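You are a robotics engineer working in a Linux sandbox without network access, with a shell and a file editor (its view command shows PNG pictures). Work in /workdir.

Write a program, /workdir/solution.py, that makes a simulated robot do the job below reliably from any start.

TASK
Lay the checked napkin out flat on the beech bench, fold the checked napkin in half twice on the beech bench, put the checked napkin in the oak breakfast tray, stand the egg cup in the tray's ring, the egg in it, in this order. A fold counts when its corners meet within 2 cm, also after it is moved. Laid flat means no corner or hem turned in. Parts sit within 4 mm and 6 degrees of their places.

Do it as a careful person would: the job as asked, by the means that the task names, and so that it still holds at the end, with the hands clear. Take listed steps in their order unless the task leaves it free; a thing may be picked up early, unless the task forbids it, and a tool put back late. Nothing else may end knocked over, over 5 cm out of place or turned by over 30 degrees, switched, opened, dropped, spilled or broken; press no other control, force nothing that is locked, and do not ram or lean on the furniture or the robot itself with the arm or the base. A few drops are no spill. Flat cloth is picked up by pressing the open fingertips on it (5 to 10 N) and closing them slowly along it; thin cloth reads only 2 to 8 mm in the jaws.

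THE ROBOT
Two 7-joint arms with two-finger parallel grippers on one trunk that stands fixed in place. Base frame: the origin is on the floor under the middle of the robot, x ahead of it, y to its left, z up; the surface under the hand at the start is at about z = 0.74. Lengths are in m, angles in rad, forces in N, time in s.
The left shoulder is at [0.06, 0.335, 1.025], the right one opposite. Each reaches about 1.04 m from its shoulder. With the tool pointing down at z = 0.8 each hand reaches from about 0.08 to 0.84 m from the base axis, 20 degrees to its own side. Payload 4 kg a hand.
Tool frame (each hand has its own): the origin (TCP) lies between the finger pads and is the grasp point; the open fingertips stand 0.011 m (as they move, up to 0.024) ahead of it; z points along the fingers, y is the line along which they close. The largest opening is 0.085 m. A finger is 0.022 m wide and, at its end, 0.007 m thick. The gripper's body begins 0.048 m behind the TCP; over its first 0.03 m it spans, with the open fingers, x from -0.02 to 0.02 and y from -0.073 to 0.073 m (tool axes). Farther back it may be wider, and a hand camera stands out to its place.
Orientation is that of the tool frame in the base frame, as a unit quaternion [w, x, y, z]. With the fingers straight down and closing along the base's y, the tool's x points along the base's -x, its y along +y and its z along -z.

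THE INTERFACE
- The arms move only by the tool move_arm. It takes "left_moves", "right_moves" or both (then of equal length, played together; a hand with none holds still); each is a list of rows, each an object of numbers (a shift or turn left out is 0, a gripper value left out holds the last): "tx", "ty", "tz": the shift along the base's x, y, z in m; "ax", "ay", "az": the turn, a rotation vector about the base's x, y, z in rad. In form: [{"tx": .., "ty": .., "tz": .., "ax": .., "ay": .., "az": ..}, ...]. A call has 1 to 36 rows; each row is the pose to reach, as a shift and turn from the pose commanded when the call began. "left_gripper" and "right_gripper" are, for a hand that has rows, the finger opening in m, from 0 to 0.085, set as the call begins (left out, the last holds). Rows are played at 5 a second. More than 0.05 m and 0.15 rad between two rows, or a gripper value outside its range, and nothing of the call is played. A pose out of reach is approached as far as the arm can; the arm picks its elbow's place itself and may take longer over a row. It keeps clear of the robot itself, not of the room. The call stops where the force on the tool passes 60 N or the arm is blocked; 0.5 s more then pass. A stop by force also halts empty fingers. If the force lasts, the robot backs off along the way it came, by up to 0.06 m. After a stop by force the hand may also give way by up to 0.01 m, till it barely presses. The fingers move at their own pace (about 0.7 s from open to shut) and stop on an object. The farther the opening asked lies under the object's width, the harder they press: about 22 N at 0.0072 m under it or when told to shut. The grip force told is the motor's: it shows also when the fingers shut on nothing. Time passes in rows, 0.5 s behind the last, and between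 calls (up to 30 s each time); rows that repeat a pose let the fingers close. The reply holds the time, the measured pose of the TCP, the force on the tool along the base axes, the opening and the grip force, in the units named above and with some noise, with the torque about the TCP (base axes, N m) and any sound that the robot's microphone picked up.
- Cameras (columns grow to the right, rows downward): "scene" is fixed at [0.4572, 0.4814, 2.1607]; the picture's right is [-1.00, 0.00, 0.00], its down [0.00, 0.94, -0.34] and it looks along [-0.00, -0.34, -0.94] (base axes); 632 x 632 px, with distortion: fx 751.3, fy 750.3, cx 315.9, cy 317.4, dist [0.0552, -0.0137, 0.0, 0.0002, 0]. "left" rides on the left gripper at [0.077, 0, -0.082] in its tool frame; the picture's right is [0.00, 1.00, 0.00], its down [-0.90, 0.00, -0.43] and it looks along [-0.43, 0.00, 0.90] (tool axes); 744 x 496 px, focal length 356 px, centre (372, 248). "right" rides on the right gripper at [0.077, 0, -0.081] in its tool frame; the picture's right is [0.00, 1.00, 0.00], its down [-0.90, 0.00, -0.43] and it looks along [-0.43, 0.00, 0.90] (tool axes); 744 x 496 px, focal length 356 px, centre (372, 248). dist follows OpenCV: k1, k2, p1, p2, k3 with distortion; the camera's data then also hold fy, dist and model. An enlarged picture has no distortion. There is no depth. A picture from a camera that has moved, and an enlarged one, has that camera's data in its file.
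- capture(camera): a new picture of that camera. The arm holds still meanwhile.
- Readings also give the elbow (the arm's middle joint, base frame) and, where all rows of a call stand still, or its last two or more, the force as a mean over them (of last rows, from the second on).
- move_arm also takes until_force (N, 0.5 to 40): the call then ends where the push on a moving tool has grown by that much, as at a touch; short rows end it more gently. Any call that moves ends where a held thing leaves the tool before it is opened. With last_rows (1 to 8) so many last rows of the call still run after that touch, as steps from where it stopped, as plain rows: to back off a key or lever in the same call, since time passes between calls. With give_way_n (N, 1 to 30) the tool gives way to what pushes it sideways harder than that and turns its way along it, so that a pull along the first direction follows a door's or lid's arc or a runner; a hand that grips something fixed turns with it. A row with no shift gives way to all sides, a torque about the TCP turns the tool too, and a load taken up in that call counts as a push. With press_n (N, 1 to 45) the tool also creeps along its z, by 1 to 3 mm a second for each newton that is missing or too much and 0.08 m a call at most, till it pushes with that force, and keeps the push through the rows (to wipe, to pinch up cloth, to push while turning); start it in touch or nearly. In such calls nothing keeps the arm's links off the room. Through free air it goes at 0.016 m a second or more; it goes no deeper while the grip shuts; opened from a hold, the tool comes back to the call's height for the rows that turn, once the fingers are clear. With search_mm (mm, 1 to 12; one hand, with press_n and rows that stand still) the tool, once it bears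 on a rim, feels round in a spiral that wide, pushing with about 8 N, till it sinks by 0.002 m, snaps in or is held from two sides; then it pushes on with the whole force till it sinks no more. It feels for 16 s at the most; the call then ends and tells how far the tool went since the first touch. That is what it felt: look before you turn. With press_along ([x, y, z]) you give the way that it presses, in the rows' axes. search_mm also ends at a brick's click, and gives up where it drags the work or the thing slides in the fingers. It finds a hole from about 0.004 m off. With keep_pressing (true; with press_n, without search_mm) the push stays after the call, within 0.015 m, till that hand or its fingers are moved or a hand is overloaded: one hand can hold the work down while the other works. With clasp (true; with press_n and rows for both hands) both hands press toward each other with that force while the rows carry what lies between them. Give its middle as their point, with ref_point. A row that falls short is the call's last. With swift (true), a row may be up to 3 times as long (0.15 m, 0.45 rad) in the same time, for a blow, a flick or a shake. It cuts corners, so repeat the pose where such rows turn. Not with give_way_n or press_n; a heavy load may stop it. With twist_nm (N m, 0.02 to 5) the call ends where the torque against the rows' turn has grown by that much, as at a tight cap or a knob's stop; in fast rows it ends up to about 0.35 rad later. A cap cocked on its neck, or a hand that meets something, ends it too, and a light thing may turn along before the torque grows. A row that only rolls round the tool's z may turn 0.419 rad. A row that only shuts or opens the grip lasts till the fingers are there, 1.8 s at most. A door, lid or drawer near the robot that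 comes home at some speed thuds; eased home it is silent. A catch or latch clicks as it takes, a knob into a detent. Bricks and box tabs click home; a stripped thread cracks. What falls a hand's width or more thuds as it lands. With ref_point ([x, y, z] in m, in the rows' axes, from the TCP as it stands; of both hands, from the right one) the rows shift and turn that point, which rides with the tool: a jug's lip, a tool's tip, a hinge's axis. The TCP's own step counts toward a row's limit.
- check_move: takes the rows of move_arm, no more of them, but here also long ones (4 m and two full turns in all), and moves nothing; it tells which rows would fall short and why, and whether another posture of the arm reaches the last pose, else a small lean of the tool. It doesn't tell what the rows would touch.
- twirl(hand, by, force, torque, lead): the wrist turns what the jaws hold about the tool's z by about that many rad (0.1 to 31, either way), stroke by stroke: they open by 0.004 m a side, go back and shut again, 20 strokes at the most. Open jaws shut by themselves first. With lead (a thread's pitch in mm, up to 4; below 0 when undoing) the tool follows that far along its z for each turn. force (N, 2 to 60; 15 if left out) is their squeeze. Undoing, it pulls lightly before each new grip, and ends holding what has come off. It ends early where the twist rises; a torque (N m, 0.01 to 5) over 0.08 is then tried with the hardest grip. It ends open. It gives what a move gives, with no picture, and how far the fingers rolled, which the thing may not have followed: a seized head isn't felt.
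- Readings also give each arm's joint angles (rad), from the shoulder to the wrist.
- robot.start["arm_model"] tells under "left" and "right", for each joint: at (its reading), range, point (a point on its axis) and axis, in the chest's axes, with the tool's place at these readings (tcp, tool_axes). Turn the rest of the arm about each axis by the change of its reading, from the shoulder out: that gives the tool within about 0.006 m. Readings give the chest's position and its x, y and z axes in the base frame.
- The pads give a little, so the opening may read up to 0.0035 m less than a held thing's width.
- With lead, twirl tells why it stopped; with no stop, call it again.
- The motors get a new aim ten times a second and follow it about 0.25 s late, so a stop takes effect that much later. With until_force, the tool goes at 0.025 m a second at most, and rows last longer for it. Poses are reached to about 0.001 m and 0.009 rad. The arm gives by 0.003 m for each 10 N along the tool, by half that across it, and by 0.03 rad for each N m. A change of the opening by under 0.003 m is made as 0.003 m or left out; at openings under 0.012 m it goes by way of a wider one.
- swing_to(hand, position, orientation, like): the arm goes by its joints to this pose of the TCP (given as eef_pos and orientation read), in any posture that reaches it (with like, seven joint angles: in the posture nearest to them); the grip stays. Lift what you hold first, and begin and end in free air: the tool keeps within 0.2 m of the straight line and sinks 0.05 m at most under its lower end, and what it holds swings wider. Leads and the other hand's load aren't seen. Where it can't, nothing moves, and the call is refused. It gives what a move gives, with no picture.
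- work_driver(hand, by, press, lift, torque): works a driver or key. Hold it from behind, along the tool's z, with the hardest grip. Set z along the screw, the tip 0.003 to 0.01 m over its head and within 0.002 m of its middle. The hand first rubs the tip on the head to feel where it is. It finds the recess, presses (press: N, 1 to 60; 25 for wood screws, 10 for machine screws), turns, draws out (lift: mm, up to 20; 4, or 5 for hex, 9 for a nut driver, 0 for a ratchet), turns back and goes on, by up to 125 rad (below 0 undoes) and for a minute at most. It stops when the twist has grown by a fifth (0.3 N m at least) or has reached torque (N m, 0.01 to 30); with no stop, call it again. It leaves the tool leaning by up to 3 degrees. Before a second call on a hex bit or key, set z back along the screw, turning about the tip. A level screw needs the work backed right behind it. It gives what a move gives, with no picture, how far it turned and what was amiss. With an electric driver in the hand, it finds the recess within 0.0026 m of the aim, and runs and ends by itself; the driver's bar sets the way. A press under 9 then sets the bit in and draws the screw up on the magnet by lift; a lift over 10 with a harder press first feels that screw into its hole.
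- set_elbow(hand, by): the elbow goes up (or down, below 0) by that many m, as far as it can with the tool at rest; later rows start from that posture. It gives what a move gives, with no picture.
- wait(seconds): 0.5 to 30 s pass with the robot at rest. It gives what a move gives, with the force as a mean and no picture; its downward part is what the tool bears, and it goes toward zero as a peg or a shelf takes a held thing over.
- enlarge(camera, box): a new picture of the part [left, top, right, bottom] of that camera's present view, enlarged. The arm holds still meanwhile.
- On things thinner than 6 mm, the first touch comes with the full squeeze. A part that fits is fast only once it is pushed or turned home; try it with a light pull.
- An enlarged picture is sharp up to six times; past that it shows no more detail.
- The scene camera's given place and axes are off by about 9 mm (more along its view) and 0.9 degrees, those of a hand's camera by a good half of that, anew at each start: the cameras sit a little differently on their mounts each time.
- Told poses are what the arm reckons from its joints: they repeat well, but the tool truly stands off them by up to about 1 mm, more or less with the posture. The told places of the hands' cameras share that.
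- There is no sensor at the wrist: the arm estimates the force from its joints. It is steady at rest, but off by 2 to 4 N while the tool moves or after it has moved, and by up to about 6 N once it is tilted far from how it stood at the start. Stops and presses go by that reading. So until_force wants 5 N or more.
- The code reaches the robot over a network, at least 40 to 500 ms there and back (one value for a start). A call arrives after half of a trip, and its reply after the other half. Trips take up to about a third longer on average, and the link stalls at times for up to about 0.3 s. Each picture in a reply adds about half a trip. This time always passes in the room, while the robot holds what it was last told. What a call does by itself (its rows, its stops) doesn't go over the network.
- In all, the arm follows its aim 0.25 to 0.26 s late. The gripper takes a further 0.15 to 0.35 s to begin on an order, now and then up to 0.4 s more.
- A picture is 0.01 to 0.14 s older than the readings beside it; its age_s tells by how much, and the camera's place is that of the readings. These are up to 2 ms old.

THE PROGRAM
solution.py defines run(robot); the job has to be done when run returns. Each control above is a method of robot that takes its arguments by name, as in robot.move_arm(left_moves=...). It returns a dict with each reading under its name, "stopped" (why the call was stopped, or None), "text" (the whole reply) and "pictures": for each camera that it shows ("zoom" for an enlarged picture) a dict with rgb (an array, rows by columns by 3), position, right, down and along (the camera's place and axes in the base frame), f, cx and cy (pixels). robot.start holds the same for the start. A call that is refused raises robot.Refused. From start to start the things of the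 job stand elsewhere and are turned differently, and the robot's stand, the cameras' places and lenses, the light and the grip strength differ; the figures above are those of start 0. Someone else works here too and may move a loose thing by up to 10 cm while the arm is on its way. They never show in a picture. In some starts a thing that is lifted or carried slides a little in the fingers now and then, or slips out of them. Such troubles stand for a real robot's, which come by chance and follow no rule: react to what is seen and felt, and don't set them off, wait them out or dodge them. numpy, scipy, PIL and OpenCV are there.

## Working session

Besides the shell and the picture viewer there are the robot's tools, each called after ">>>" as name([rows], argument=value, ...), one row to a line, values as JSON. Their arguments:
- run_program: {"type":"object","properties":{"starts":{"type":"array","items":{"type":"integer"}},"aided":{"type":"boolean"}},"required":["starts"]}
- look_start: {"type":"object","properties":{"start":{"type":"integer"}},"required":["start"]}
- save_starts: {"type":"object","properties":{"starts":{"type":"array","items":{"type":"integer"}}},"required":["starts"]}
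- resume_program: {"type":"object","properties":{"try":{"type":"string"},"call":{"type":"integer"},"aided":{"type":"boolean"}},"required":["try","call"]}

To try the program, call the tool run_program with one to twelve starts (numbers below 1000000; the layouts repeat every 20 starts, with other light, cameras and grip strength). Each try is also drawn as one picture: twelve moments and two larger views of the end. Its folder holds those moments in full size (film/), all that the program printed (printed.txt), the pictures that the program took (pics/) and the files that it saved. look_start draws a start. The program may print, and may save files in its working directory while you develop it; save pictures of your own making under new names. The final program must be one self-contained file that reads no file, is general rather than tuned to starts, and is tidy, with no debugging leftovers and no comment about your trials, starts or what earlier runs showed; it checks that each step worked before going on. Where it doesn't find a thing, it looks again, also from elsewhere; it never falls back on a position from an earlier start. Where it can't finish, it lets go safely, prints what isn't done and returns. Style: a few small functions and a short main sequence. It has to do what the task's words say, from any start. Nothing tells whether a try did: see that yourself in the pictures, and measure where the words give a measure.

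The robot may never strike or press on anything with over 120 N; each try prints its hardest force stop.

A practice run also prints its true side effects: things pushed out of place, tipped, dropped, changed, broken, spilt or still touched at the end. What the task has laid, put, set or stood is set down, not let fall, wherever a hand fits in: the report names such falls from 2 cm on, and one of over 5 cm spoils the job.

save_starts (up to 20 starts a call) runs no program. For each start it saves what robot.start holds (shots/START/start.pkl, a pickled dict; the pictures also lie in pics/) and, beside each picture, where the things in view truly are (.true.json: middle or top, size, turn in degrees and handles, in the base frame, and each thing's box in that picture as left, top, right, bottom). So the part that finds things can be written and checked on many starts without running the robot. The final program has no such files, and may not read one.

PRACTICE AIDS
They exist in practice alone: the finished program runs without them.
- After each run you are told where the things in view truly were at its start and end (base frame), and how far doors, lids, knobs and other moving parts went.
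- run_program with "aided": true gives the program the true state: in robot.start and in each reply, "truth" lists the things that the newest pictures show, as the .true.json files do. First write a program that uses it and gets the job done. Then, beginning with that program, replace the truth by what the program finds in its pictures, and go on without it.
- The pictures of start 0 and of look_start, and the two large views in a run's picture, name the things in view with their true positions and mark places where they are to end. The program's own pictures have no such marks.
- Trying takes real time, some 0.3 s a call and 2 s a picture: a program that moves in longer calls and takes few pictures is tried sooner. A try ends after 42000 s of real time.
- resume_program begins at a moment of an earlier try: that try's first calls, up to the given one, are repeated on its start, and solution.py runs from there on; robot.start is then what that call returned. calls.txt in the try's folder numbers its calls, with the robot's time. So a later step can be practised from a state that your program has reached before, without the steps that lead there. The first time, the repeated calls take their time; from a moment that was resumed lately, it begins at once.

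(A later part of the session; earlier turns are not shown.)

View /tmp/a.png

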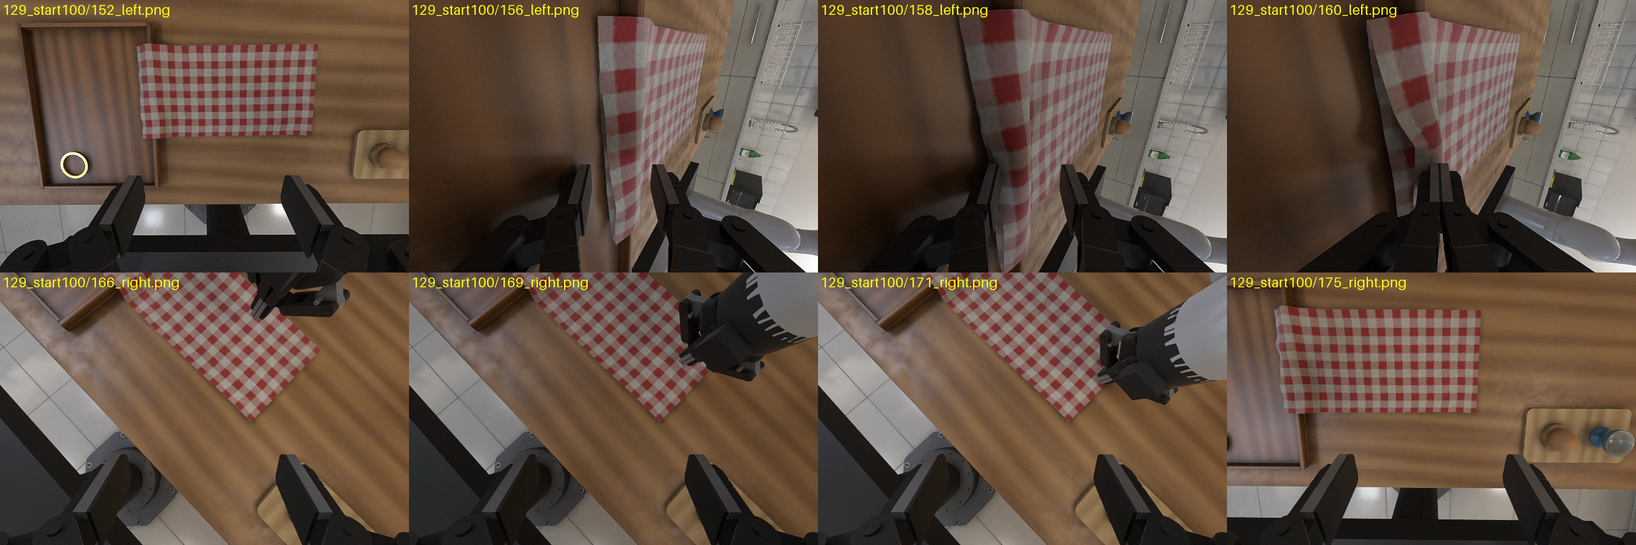

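```bash
cd /workdir; ls; ls dev; wc -l dev/p*.py; cat dev/build.sh; cat dev/log.py
```

```text
__pycache__
dev
pics
runs
shots
solution.py
start0
act1.py
build.sh
cal.py
crop.py
e1.py
e10.py
e11.py
e2.py
e3.py
e4.py
e5.py
e6.py
e7.py
e8.py
e9.py
ids.py
kin.py
last.sh
ld.py
lib0.py
lib1.py
lock
log.py
m.py
mock.py
p1_vision.py
p2_arms.py
p3_napkin.py
p3_old.py
p3_v2.py
p3_v3.py
p3_v4.py
p4_egg.py
sv.py
t1.py
t2.py
t3.py
t4.py
tops.py
vis.py
x1.py
x10.py
x11.py
x12.py
x13.py
x14.py
x15.py
x16.py
x17.py
x18.py
x19.py
x2.py
x20.py
x21.py
x22.py
x23.py
x24.py
x25.py
x26.py
x27.py
x28.py
x29.py
x3.py
x30.py
x4.py
x5.py
x6.py
x7.py
x8.py
x9.py
zm.py
zz.py
   366 dev/p1_vision.py
   161 dev/p2_arms.py
   420 dev/p3_napkin.py
   325 dev/p3_old.py
   343 dev/p3_v2.py
   451 dev/p3_v3.py
   384 dev/p3_v4.py
   132 dev/p4_egg.py
  2582 total
#!/bin/bash
cd /workdir; cat dev/p1_vision.py dev/p2_arms.py dev/p3_napkin.py dev/p4_egg.py dev/log.py dev/$1.py > solution.py; python3 -c "import solution"


# ================= DEV
import time, json, pickle, traceback
class Logged:
    def __init__(s, robot, limit=400):
        s.r = robot; s.start = robot.start; s.Refused = robot.Refused; s.n = 0; s.t0 = time.time(); s.log = open('log.txt', 'w'); s.limit = limit; s.held = False
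        s.truth = {t['name'] + ('' if 'centre' in t else ' top'): t for t in robot.start.get('truth') or []}; s.t = robot.start['time_s']; s.tb = s.t
    def __getattr__(s, name):
        def call(**k):
            if s.t - s.tb > s.limit: raise SystemError('time limit')
            r = getattr(s.r, name)(**k); s.n += 1; s.t = r.get('time_s') or s.t
            extra = [l for l in r['text'].split('\n') if not l.startswith(('left_', 'right_', 'chest', 'time_s', 'left joints', 'right joints', 'stopped in'))]
            fr = [f.name for f in traceback.extract_stack()[:-1] if f.filename.endswith('solution.py') and f.name not in ('play', 'run', 'wrapped')]
            args = {a: (len(v) if isinstance(v, list) and a.endswith('moves') else v) for a, v in k.items()}
            s.log.write(f"[{s.n}] {'>'.join(fr[-3:])} t={s.t} real={time.time()-s.t0:.0f} {args} {(r.get('stopped') or '')[:90]} " + ' | '.join(f"{h[0]} {r[h+'_eef_pos']} F{r[h+'_contact_force']} o{r[h+'_opening']} g{r[h+'_grip_force']} q7 {r[h+'_joint angles'][6]}" for h in HANDS if h+'_eef_pos' in r) + str(extra if 'left_eef_pos' in r and extra else '') + '\n')
            if 'left_eef_pos' in r and (extra or r.get('stopped') and 'seat' not in fr): print(f'  [{s.n}]', fr[-3:], (r.get('stopped') or '')[:70], extra)
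            held = any(r.get(h + '_grip_force', 0) > 8 and r[h + '_opening'] > 0.03 for h in HANDS)
            for t in r.get('truth') or []:
                key = t['name'] + ('' if 'centre' in t else ' top'); old = s.truth.get(key); s.truth[key] = t
                if t['name'] == 'checked napkin': s.log.write(f"      NAPKIN {(np.array(t['own_corners'])*1000).round().astype(int).tolist()} {t['lies_open']} {t['top_z']}\n")
                elif old and 'centre' in t and norm(np.subtract(old['centre'], t['centre'])) > 0.003 and not s.held and not held: print(f'  [{s.n}] MOVED', key, old['centre'], t['centre'], t.get('tilt'))
            s.log.flush(); s.held = held if 'left_eef_pos' in r else s.held
            return r
        return call
    def nap(s, tag=''):
        t = s.truth.get('checked napkin')
        if not t: print(f'[{s.n}] t={s.t}', tag); return
        K = np.array(t['own_corners']); D = norm(K[:, None] - K)
        sides = (norm(K - np.roll(K, 1, 0)) * 1000).round().astype(int).tolist()
        print(f'[{s.n}] t={s.t}', tag, (K * 1000).round().astype(int).tolist(), 'sides', sides, f'max {D.max()*1000:.0f}', t['lies_open'], t['top_z'])

def traced(name, after=None):
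    f = globals()[name]
    def wrapped(*a, **k):
        if not after: print('  >', name)
        out = f(*a, **k)
        if after: after(out)
        return out
    globals()[name] = wrapped

def describe(c):
    tips = c.four_tips(); s = f'seen {c.area/NAPKIN**2:.2f}'
    if tips and c.area > 0.85 * NAPKIN ** 2:
        xy = np.array([t.xy for t in tips]); s += f' m{min(t.match for t in tips):.2f} {(norm(xy-np.roll(xy,-1,0))*1000).round().astype(int).tolist()} h{min(c.hem_match(a,b) for a,b in zip(tips,tips[1:]+tips[:1])):.2f}'
    t = R.truth.get('checked napkin')
    if t and t['lies_open'] > 0.85: k = K(); s += f" | {t['lies_open']} {(norm(k - np.roll(k, 1, 0)) * 1000).round().astype(int).tolist()} {t['top_z']}"
    print(f'[{R.n}] t={R.t:.0f}', s.replace(', ', ' '), end=' ')

def begin(robot, limit=400):
    global R, START
    import os
    R = Logged(robot, limit); START = int(os.getcwd().split('start')[-1]) if 'start' in os.getcwd() else 0
    traced('survey', describe)
    for n in ('fetch',): traced(n)
    return R

def slot():
    import os
    for k in range(200):
        try: os.mkdir(f'/workdir/dev/lock/{k}'); return k
        except FileExistsError: pass

SITES = {100: ((0.5, 0.323, 0.007), (0.404, -0.342, 0)), 89: ((0.455, 0.277, 0.007), (0.342, -0.404, -0.04)), 114: ((0.398, 0.372, 0), (0.302, -0.287, -0.14))}
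def resumed(robot, tray=None, board=None, limit=400):
    begin(robot, limit)
    if tray is None and START in SITES: tray, board = SITES[START]
    r = R.wait(seconds=0.5)
    R.start = dict(r, pictures={h: R.capture(camera=h)['pictures'][h] for h in HANDS})
    if tray is None:
        arms = Arms(R); site = Site(arms); print('site', [tuple(np.r_[f.xy, f.turn].round(3).tolist()) for f in (site.tray, site.board)]); return arms, site
    site = Site.__new__(Site); it = iter([Frame(np.array(f[:2]), f[2], 1) for f in (tray, board)])
    globals()['locate'], keep = (lambda *a: next(it)), locate
    arms = Arms(R); site.__init__(arms); globals()['locate'] = keep
    return arms, site

def K():
    if "checked napkin" not in R.truth: R.truth["checked napkin"] = dict(own_corners=np.zeros((4, 3)), lies_open=0, top_z=0)
    return np.array(R.truth['checked napkin']['own_corners'])

def rel(tag, arms=None):
    k = K(); m = k.mean(0)
    if arms or norm(k[:, None] - k).max() < 0.1:
        c = np.array(R.truth['checked napkin'].get('centre', m)); d = along(c[:2] - m[:2]); a = bearing(d) + np.pi / 4
        k = (k - m) @ np.array([[*unit(a), 0], [*left_of(unit(a)), 0], [0, 0, 1]]).T + m
    print(f'[{R.n}]', tag, mm(k - np.r_[m[:2], BENCH]), f'max {norm(k[:, None] - k).max()*1000:.0f}', 'top', mm(R.truth['checked napkin']['top_z'] - BENCH), mm(m[:2]) if not arms else '')

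def mm(v): return str((np.array(v) * 1000).round().astype(int).tolist()).replace(', ', ' ').replace('] [', '|').replace('[[', '[').replace(']]', ']')

def zoom(hands=HANDS):
    for h in hands: R.enlarge(camera=h, box=[252, 190, 492, 380])


def tell(tag, arms, K0):
    print(f'[{R.n}]', tag, mm(K() - K0), [arms.opening(h) for h in HANDS])
```

```bash
cd /workdir; cat dev/p1_vision.py
```

```text
"""Spread and fold the napkin, lay it in the tray, then set the egg cup in its ring and the egg in the cup."""
from collections import namedtuple

import cv2
import numpy as np
from scipy import ndimage
from scipy.optimize import least_squares
from scipy.spatial.transform import Rotation

HANDS = ('left', 'right')
SIDE = {'left': 1, 'right': -1}
BENCH = 0.74                    # height of the bench top
NAPKIN = 0.374                  # side of the napkin as it lies
CHECK = 0.03                    # period of its stripes
HEM = 0.01                      # width of the stripe along each hem
TRAY = np.array([0.32, 0.244, 0.762])      # length and width inside the rim, and the rim's height
TRAY_FLOOR = 0.746
RIM = 0.008                     # thickness of the tray's rim
BOARD = np.array([0.11, 0.2, 0.75])
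OPEN = 0.085                    # widest opening of the jaws
TIP = 0.024                     # how far the shut fingertips stand ahead of the TCP


# ---------------------------------------------------------------- geometry

def unit(angle):
    return np.array([np.cos(angle), np.sin(angle)])


def bearing(v):
    return np.arctan2(v[1], v[0])


def wrap(angle, mid=0.0, period=2 * np.pi):
    return mid + (angle - mid + period / 2) % period - period / 2


def norm(v):
    return np.linalg.norm(v, axis=-1)


def along(v):
    return v / norm(v)[..., None]


def left_of(v):
    return v[..., ::-1] * [-1, 1]


def lifted(xy, z):
    xy = np.asarray(xy, float)
    return np.concatenate([xy, np.broadcast_to(z, xy.shape[:-1])[..., None]], -1)


# ---------------------------------------------------------------- pictures

def axes(pic):
    return np.array([pic['right'], pic['down'], pic['along']])


def project(pic, points):
    q = (points - pic['position']) @ axes(pic).T
    return q[..., :2] / np.maximum(q[..., 2:], 1e-3) * pic['f'] + [pic['cx'], pic['cy']]


def pixels(image, px):
    return ndimage.map_coordinates(image, [px[..., 1] - 0.5, px[..., 0] - 0.5], order=1, mode='nearest')


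def remounted(pic, fix):
    """The picture with its camera shifted by fix[:3] and turned by fix[3:], in the camera's own axes."""
    right, down, ahead = Rotation.from_rotvec(fix[3:] @ axes(pic)).apply(axes(pic))
    return dict(pic, position=pic['position'] + fix[:3] @ axes(pic), right=right, down=down, along=ahead)


def mount_error(pic, to_base):
    """How a hand camera truly sits, from the edges of the open finger pads in its picture."""
    edges = [((0.0111, 0.0438, -0.022), (0.0111, 0.0438, 0.008), (0, 1, 0)),
             ((-0.0111, 0.0425, -0.019), (-0.0111, 0.0425, 0.007), (-1, 0, 0)),
             ((-0.007, 0.0425, 0.011), (0.007, 0.0425, 0.011), (0, 0, 1))]
    model = np.array([np.linspace((a, n), (b, n), 14) * [1, s, 1] for s in (1, -1) for a, b, n in edges])
    points = to_base(model[:, :, 0].reshape(-1, 3))
    px = project(pic, points)
    normal = along(left_of(np.gradient(px.reshape(6, -1, 2), axis=1).reshape(-1, 2)))
    brighter = project(pic, to_base((model[:, :, 0] + 0.001 * model[:, :, 1]).reshape(-1, 3))) - px
    normal *= np.sign(np.sum(normal * brighter, 1))[:, None]
    grey = pic['rgb'].astype(np.float32).mean(-1)
    shifts = np.mgrid[-12:12.1:0.75, -12:12.1:0.75, -24:25:2].reshape(3, -1).T / 1000
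    q, n = project(pic, points[::2] - (shifts @ axes(pic))[:, None]), 2.5 * normal[::2]
    soft = cv2.GaussianBlur(np.log(grey + 4), (0, 0), 1.5)
    fix = np.r_[shifts[np.argmax(np.tanh(3 * (pixels(soft, q + n) - pixels(soft, q - n))).mean(1))], 0, 0, 0]
    grey, n = cv2.GaussianBlur(grey, (0, 0), 0.7), normal[:, None]
    for reach in (4, 2.5):
        q = project(remounted(pic, fix), points)[:, None] + np.arange(-reach, reach, 0.1)[:, None] * n
        found = q[np.arange(len(q)), np.argmax(pixels(grey, q + n) - pixels(grey, q - n), 1)]
        fix = least_squares(lambda f: np.r_[np.sum((project(remounted(pic, f), points) - found) * normal, 1), f[3:] / 0.004],
                            fix, loss='soft_l1', f_scale=0.5, x_scale=1e-3).x
    return fix


def past_fingers(pic, to_base, opening=OPEN):
    """Mask of the pixels that the fingers leave free."""
    free, shut = np.ones(pic['rgb'].shape[:2], np.uint8), 1 - opening / OPEN
    sections = [(0.0125, 0.0125, 0.0415, 0.052), (-0.005, 0.013, 0.0415, 0.059), (-0.04, 0.02, 0.0415, 0.078)]
    for side in (1, -1):
        box = np.array([(s * x, side * (y - 0.0415 * shut), z + 0.013 * shut) for z, x, *ys in sections for y in ys for s in (1, -1)])
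        cv2.fillConvexPoly(free, cv2.convexHull(project(pic, to_base(box)).astype(np.int32)), 0)
    free[int(project(pic, to_base(np.array([0.0, 0, -0.018])))[1]):] = 0
    return free


class Top:
    """A picture redrawn as seen from straight above, on the plane at height z: rows run along x, columns along y."""

    def __init__(self, pic, centre, half, z=BENCH + 0.002, res=0.001):
        self.res, self.origin = res, np.asarray(centre[:2]) - half
        n = int(2 * half / res)
        px = project(pic, lifted(self.xy(np.mgrid[:n, :n].transpose(1, 2, 0)), z)).astype(np.float32) - 0.5
        self.seen = cv2.remap(pic['free'], px, None, cv2.INTER_NEAREST) > 0
        self.seen[[0, -1]] = self.seen[:, [0, -1]] = False
        self.rgb = cv2.remap(np.ascontiguousarray(pic['rgb']), px, None, cv2.INTER_LINEAR, borderMode=cv2.BORDER_REPLICATE)
        self.log = np.log(cv2.GaussianBlur(self.rgb.astype(np.float32), (0, 0), 0.8) + 4)
        r, g, b = self.log.transpose(2, 0, 1)
        self.red, self.tan, self.light = r - g, g - b, (r + g + b) / 3

    def xy(self, ij):
        return self.origin + np.asarray(ij) * self.res

    def at(self, image, xy):
        ij = (xy - self.origin) / self.res
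        return ndimage.map_coordinates(image.astype(np.float32), [ij[..., 0], ij[..., 1]], order=1, mode='nearest')


def blur(image, sigma):
    return cv2.GaussianBlur(image.astype(np.float32), (0, 0), sigma)


def disc(radius):
    return cv2.getStructuringElement(cv2.MORPH_ELLIPSE, (2 * max(1, round(radius)) + 1,) * 2)


def grow(mask, radius):
    return cv2.dilate(mask.astype(np.uint8), disc(radius)) > 0


def shrink(mask, radius):
    return cv2.erode(mask.astype(np.uint8), disc(radius)) > 0


def biggest(mask, weight):
    labels, n = ndimage.label(mask)
    return labels == 1 + np.argmax(ndimage.sum(weight, labels, range(1, n + 1))) if n else mask


# ---------------------------------------------------------------- seeing the napkin

Corner = namedtuple('Corner', 'xy back ahead index match')    # back and ahead: its two sides, going anticlockwise
Hem = namedtuple('Hem', 'ends ways sense clean')              # a stretch from a corner on, its ways run anticlockwise


def napkin_mask(top):
    mm = 0.001 / top.res
    lit = top.seen & (top.light > 3.2)
    if not lit.any():
        return None
    redder = top.red - top.tan
    checks = lit & (redder > max(0.5, np.percentile(redder[lit], 20) + 0.6)) & (top.red > 0.55)
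    checks = grow(shrink(checks, 1.5 * mm), 1.5 * mm)
    near = biggest(grow(checks, 24 * mm), checks)
    checks &= near
    if checks.sum() < 600 * mm * mm:
        return None
    core = shrink(grow(checks, 24 * mm), 25 * mm)
    cloth = np.median(top.tan[core])
    around = grow(near, 15 * mm) & ~near & top.seen & (top.tan > cloth + 0.12)
    wood = np.median(top.tan[around]) if around.any() else cloth + 0.3
    sure = near & top.seen & (blur(top.tan, 1.5 * mm) < cloth + 0.25 * (wood - cloth)) | core
    sure = biggest(grow(shrink(sure, 2 * mm), 2 * mm), checks)
    rim = grow(sure, 8 * mm) & ~grow(sure, 3 * mm) & top.seen
    wood = (blur(np.minimum(top.tan, wood) * rim, 8 * mm) + 0.01 * wood) / (blur(rim, 8 * mm) + 0.01)
    mask = grow(sure, 6 * mm) & top.seen & (top.tan < (cloth + wood) / 2) | shrink(sure, 2 * mm)
    mask &= grow(shrink(mask, 2 * mm), 3 * mm)
    return ndimage.binary_fill_holes(biggest(mask, checks))


def outline(top, mask):
    """The mask's border, anticlockwise, one point a millimetre."""
    c = max(cv2.findContours(mask.astype(np.uint8), cv2.RETR_EXTERNAL, cv2.CHAIN_APPROX_NONE)[0], key=len)[:, 0, ::-1]
    c = ndimage.gaussian_filter1d(top.xy(c), 1.5, axis=0, mode='wrap')
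    if np.sum(left_of(c) * np.roll(c, -1, 0)) < 0:
        c = c[::-1]
    c = c - 0.5 * top.res * left_of(along(np.roll(c, -2, 0) - np.roll(c, 2, 0) + 1e-9))
    c = np.vstack([c, c[:1]])
    s = np.r_[0, np.cumsum(norm(np.diff(c, axis=0)))]
    return np.stack([np.interp(np.arange(0, s[-1], 0.001), s, k) for k in c.T], 1)


def stripes(depth):
    """The pattern at a depth from a hem: 1 in the hem's own colour, -1 in the other."""
    return np.clip(2 * np.sin((HEM - depth) * 2 * np.pi / CHECK), -1, 1)


def standard(v):
    v = v - v.mean(-1, keepdims=True)
    return v / (norm(v)[..., None] + 1e-6)


class Cloth:
    """The napkin in one picture: its outline, its corners and its stripes."""

    def __init__(self, top, mask):
        self.top, self.mask, self.dye = top, mask, np.exp(-top.red)
        self.edge = outline(top, mask)
        self.centre = (self.edge.min(0) + self.edge.max(0)) / 2
        self.whole = top.seen[grow(mask, 10)].all()
        self.area = mask.sum() * top.res ** 2
        n = len(self.edge)
        back, ahead = along(np.roll(self.edge, 30, 0) - self.edge), along(np.roll(self.edge, -30, 0) - self.edge)
        bend = np.where(np.sum(left_of(ahead) * back, 1) > 0, np.sum(back * ahead, 1), -1)
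        tips = [i for i in range(n) if bend[i] > -0.65 and bend[i] == bend[np.arange(i - 25, i + 26) % n].max()]
        in_sight = shrink(top.seen, 7)
        self.tips = [self.corner_at(i) for i in tips if top.at(in_sight, self.piece(i - 30, i + 30)).all()]
        self.way = along(ndimage.gaussian_filter1d(self.edge, 12, axis=0, order=1, mode='wrap'))
        depth = np.arange(0.002, 0.033, 0.001)
        band = top.at(self.dye, self.edge[:, None] + depth[:, None] * left_of(self.way)[:, None])
        self.hemlike = standard(ndimage.uniform_filter1d(band, 30, axis=0, mode='wrap')) @ standard(stripes(depth))

    def piece(self, i, j):
        return self.edge[np.arange(i, j) % len(self.edge)]

    def corner_at(self, i):
        """A tip of the outline, and how well its stripes match those at a true corner."""
        sides = self.piece(i - 42, i - 6)[::-1], self.piece(i + 7, i + 43)
        back, ahead = (along(np.polyfit(np.arange(36), s, 1)[0]) for s in sides)
        lengths = np.linalg.lstsq(np.stack([back, -ahead], 1), sides[1].mean(0) - sides[0].mean(0), rcond=None)[0]
        xy = sides[0].mean(0) + lengths[0] * back
        u, v = np.mgrid[0.003:0.048:0.0015, 0.003:0.048:0.0015].reshape(2, -1)
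        grid = xy + u[:, None] * back + v[:, None] * ahead
        if norm(xy - self.edge[i]) > 0.012:
            return Corner(self.edge[i], back, ahead, i, 0.0)
        dye = standard(self.top.at(self.dye, grid))
        return Corner(xy, back, ahead, i, np.sqrt(2) * min(abs(dye @ standard(stripes(d))) for d in (u, v)))

    def promise(self, tip):
        """How likely a tip is a free corner: true to the pattern, crisp and far out."""
        offsets = [(self.piece(tip.index + i, tip.index + i + 35) - tip.xy) @ left_of(side) for i, side in ((-35, tip.back), (0, tip.ahead))]
        return tip.match - min(0.5, 250 * np.sqrt(np.mean(np.square(offsets)))) + 12 * norm(tip.xy - self.edge.mean(0))

    def hem_match(self, a, b):
        """How well the stripes along the outline from corner a to corner b match a hem, at the worst place."""
        match = self.hemlike[np.arange(a.index + 30, a.index + (b.index - a.index) % len(self.edge) - 30) % len(self.edge)]
        return max(match.min(), -match.max()) if len(match) > 70 else 0.0

    def hems(self):
        """The long stretches of hem that run straight from a tip."""
        found = []
        for tip in self.tips:
            for sense, side in ((1, tip.ahead), (-1, tip.back)):
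                i = (tip.index + sense * np.arange(40, 345)) % len(self.edge)
                match = self.hemlike[i] * np.sign(self.hemlike[i[0]])
                n = np.argmin(np.r_[(match > 0.3) & (sense * self.way[i] @ side > 0.8), False])
                if n < 190 or match[:n].mean() < 0.62:
                    continue
                ways = self.way[i[0]], self.way[i[n - 15]]
                end = self.edge[i[n - 1]] + 0.015 * sense * ways[1]
                mate = self.tip_near(end, 0.03) if n > 280 else None
                found.append(Hem((tip.xy, mate.xy if mate else end), ways, sense, tip.match + (mate.match if mate else 0)))
        return found

    def four_tips(self, facing=0.0):
        """The tips at the corners of the box; None if one is lacking."""
        tips = [self.tip_near(xy, 0.05) for xy in self.box(facing)]
        return tips if all(tips) else None

    def box(self, facing=0.0):
        """The corners of the least rectangle round the outline, anticlockwise from the near left one."""
        box = cv2.boxPoints(cv2.minAreaRect(self.edge.astype(np.float32))).astype(float)
        return np.array(sorted(box, key=lambda xy: wrap(bearing(xy - box.mean(0)) - facing, 1.5 * np.pi)))

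    def tip_near(self, xy, reach):
        return min((t for t in self.tips if norm(t.xy - xy) < reach), key=lambda t: norm(t.xy - xy), default=None)

    def stripe_phase(self, xy, direction, depths=(0.008, 0.038)):
        """Distance from xy, a point on the outline, along its direction to the nearest middle of a red stripe."""
        s = np.arange(-0.04, 0.0401, 0.001)
        band = xy + s[:, None, None] * direction + np.arange(*depths, 0.001)[:, None] * left_of(direction)
        weight = np.exp(-0.5 * (s / 0.015) ** 2)[:, None] * self.top.at(shrink(self.mask & self.top.seen, 2), band)
        k = np.broadcast_to(2 * np.pi / CHECK * s[:, None], weight.shape)
        rows = np.concatenate([np.stack([np.cos(k), np.sin(k)], -1), np.broadcast_to(np.eye(k.shape[1]), k.shape + k.shape[1:])], -1)
        root = np.sqrt(weight).ravel()
        c = np.linalg.lstsq(rows.reshape(root.size, -1) * root[:, None], -self.top.at(self.dye, band).ravel() * root, rcond=None)[0]
        return bearing(c) * CHECK / (2 * np.pi)

    def stripe_border(self, xy, inward, to_red):
        """The point near xy, on the outline, where a red stripe begins if one goes the way to_red."""
        s = np.arange(-0.03, 0.03, 0.0005)
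        band = xy + s[:, None, None] * to_red + np.arange(0.003, 0.018, 0.001)[:, None] * inward
        step = ndimage.gaussian_filter1d(self.top.at(self.top.red, band).mean(1), 3, order=1)
        return xy + s[np.argmax(step * np.exp(-0.5 * (s / 0.014) ** 2))] * to_red


def see_napkin(pic, centre, half, res=0.001, height=0.002):
    top = Top(pic, centre, half, BENCH + height, res)
    mask = napkin_mask(top)
    return None if mask is None else Cloth(top, mask)


# ---------------------------------------------------------------- seeing the tray and the board

Frame = namedtuple('Frame', 'xy turn match')


def rectangle(size, frame):
    ex = unit(frame.turn)
    return frame.xy + np.array([(1, 1), (-1, 1), (-1, -1), (1, -1)]) * size[:2] / 2 @ np.array([ex, left_of(ex)])


def depth_in(size, frame, xy):
    """How far a point lies inside a rectangle; below 0 outside it."""
    return cv2.pointPolygonTest(rectangle(size, frame).astype(np.float32), tuple(map(float, xy)), True)


def find_rectangle(pic, size, centre, half, step):
    """Where the light steps up (or down, below 0) going out over all four sides of a rectangle of this size."""
    best = Frame(np.asarray(centre, float), 0.0, 0.0)
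    for res, turns in ((0.003, np.arange(-0.7, 0.71, 0.035)), (0.001, np.arange(-0.035, 0.036, 0.007))):
        top = Top(pic, best.xy, half, size[2], res)
        light = np.where(top.seen, top.light, np.nan)
        a, b, n = round(size[0] / 2 / res), round(size[1] / 2 / res), len(light)
        found = []
        for turn in best.turn + turns:
            warp = cv2.getRotationMatrix2D((n / 2, n / 2), -np.degrees(turn), 1)
            gx, gy = np.tanh(np.nan_to_num(np.gradient(cv2.warpAffine(light, warp, (n, n), borderValue=np.nan))) / step)
            gx, gy = ndimage.uniform_filter1d(gx, 2 * b, 1), ndimage.uniform_filter1d(gy, 2 * a, 0)
            score = (gx[2 * a:, b:-b] - gx[:-2 * a, b:-b] + gy[a:-a, 2 * b:] - gy[a:-a, :-2 * b]) / 4
            i, j = (np.unravel_index(np.argmax(score), score.shape) + np.array([a, b]) - n / 2) * res
            found.append(Frame(top.xy(n / 2) + i * unit(turn) + j * left_of(unit(turn)), turn, float(score.max())))
        best, half = max(found, key=lambda f: f.match), max(size[:2]) / 2 + 0.02
    return best


# ---------------------------------------------------------------- seeing the round things

# level: height of the widest circle over the foot; hue: weights of the red, tan and light by which it stands out;
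# hold: height of the fingertips on it; early: how much too soon the hand may be stopped when it is set in its place
Round = namedtuple('Round', 'name radius level hue hold early')
CUP = Round('egg cup', 0.025, 0.042, (-0.5, -0.5, 0), 0.022, 0.004)
EGG = Round('egg', 0.0215, 0.026, (2, 0.7, 0.15), 0.016, 0.009)
RING = Round('ring', 0.03, 0.01, (-0.6, 0.6, 0.15), None, None)
Circle = namedtuple('Circle', 'xy match')


def find_circle(pic, thing, centre, half, floor):
    """The middle of a round thing that stands at height floor: where its hue steps down all round."""
    for res, gap, step in ((0.0015, 0.003, 0.05), (0.0004, 0.0012, 0.15)):
        top = Top(pic, centre, half + thing.radius + gap, floor + thing.level, res)
        hue = blur(np.dot(np.stack([top.red, top.tan, top.light], -1), thing.hue), 0.0006 / res)
        hue[~top.seen | grow(shrink(top.red - top.tan > 0.45, 0.002 / res), 0.008 / res)] = np.nan
        ways = unit(np.arange(48) * np.pi / 24).T
        steps = (np.subtract(*(np.roll(hue, np.rint(-r / res * way).astype(int), (0, 1)) for r in (thing.radius - gap, thing.radius + gap)))
                 for way in ways)
        edge = int((thing.radius + gap) / res)
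        score = sum(np.nan_to_num(np.tanh(s / step)) for s in steps)[edge:-edge, edge:-edge] / len(ways)
        centre = top.xy(np.add(np.unravel_index(np.argmax(score), score.shape), edge))
        match, half = score.max() if res > 0.001 else match, 0.004
    return Circle(centre, match)
```

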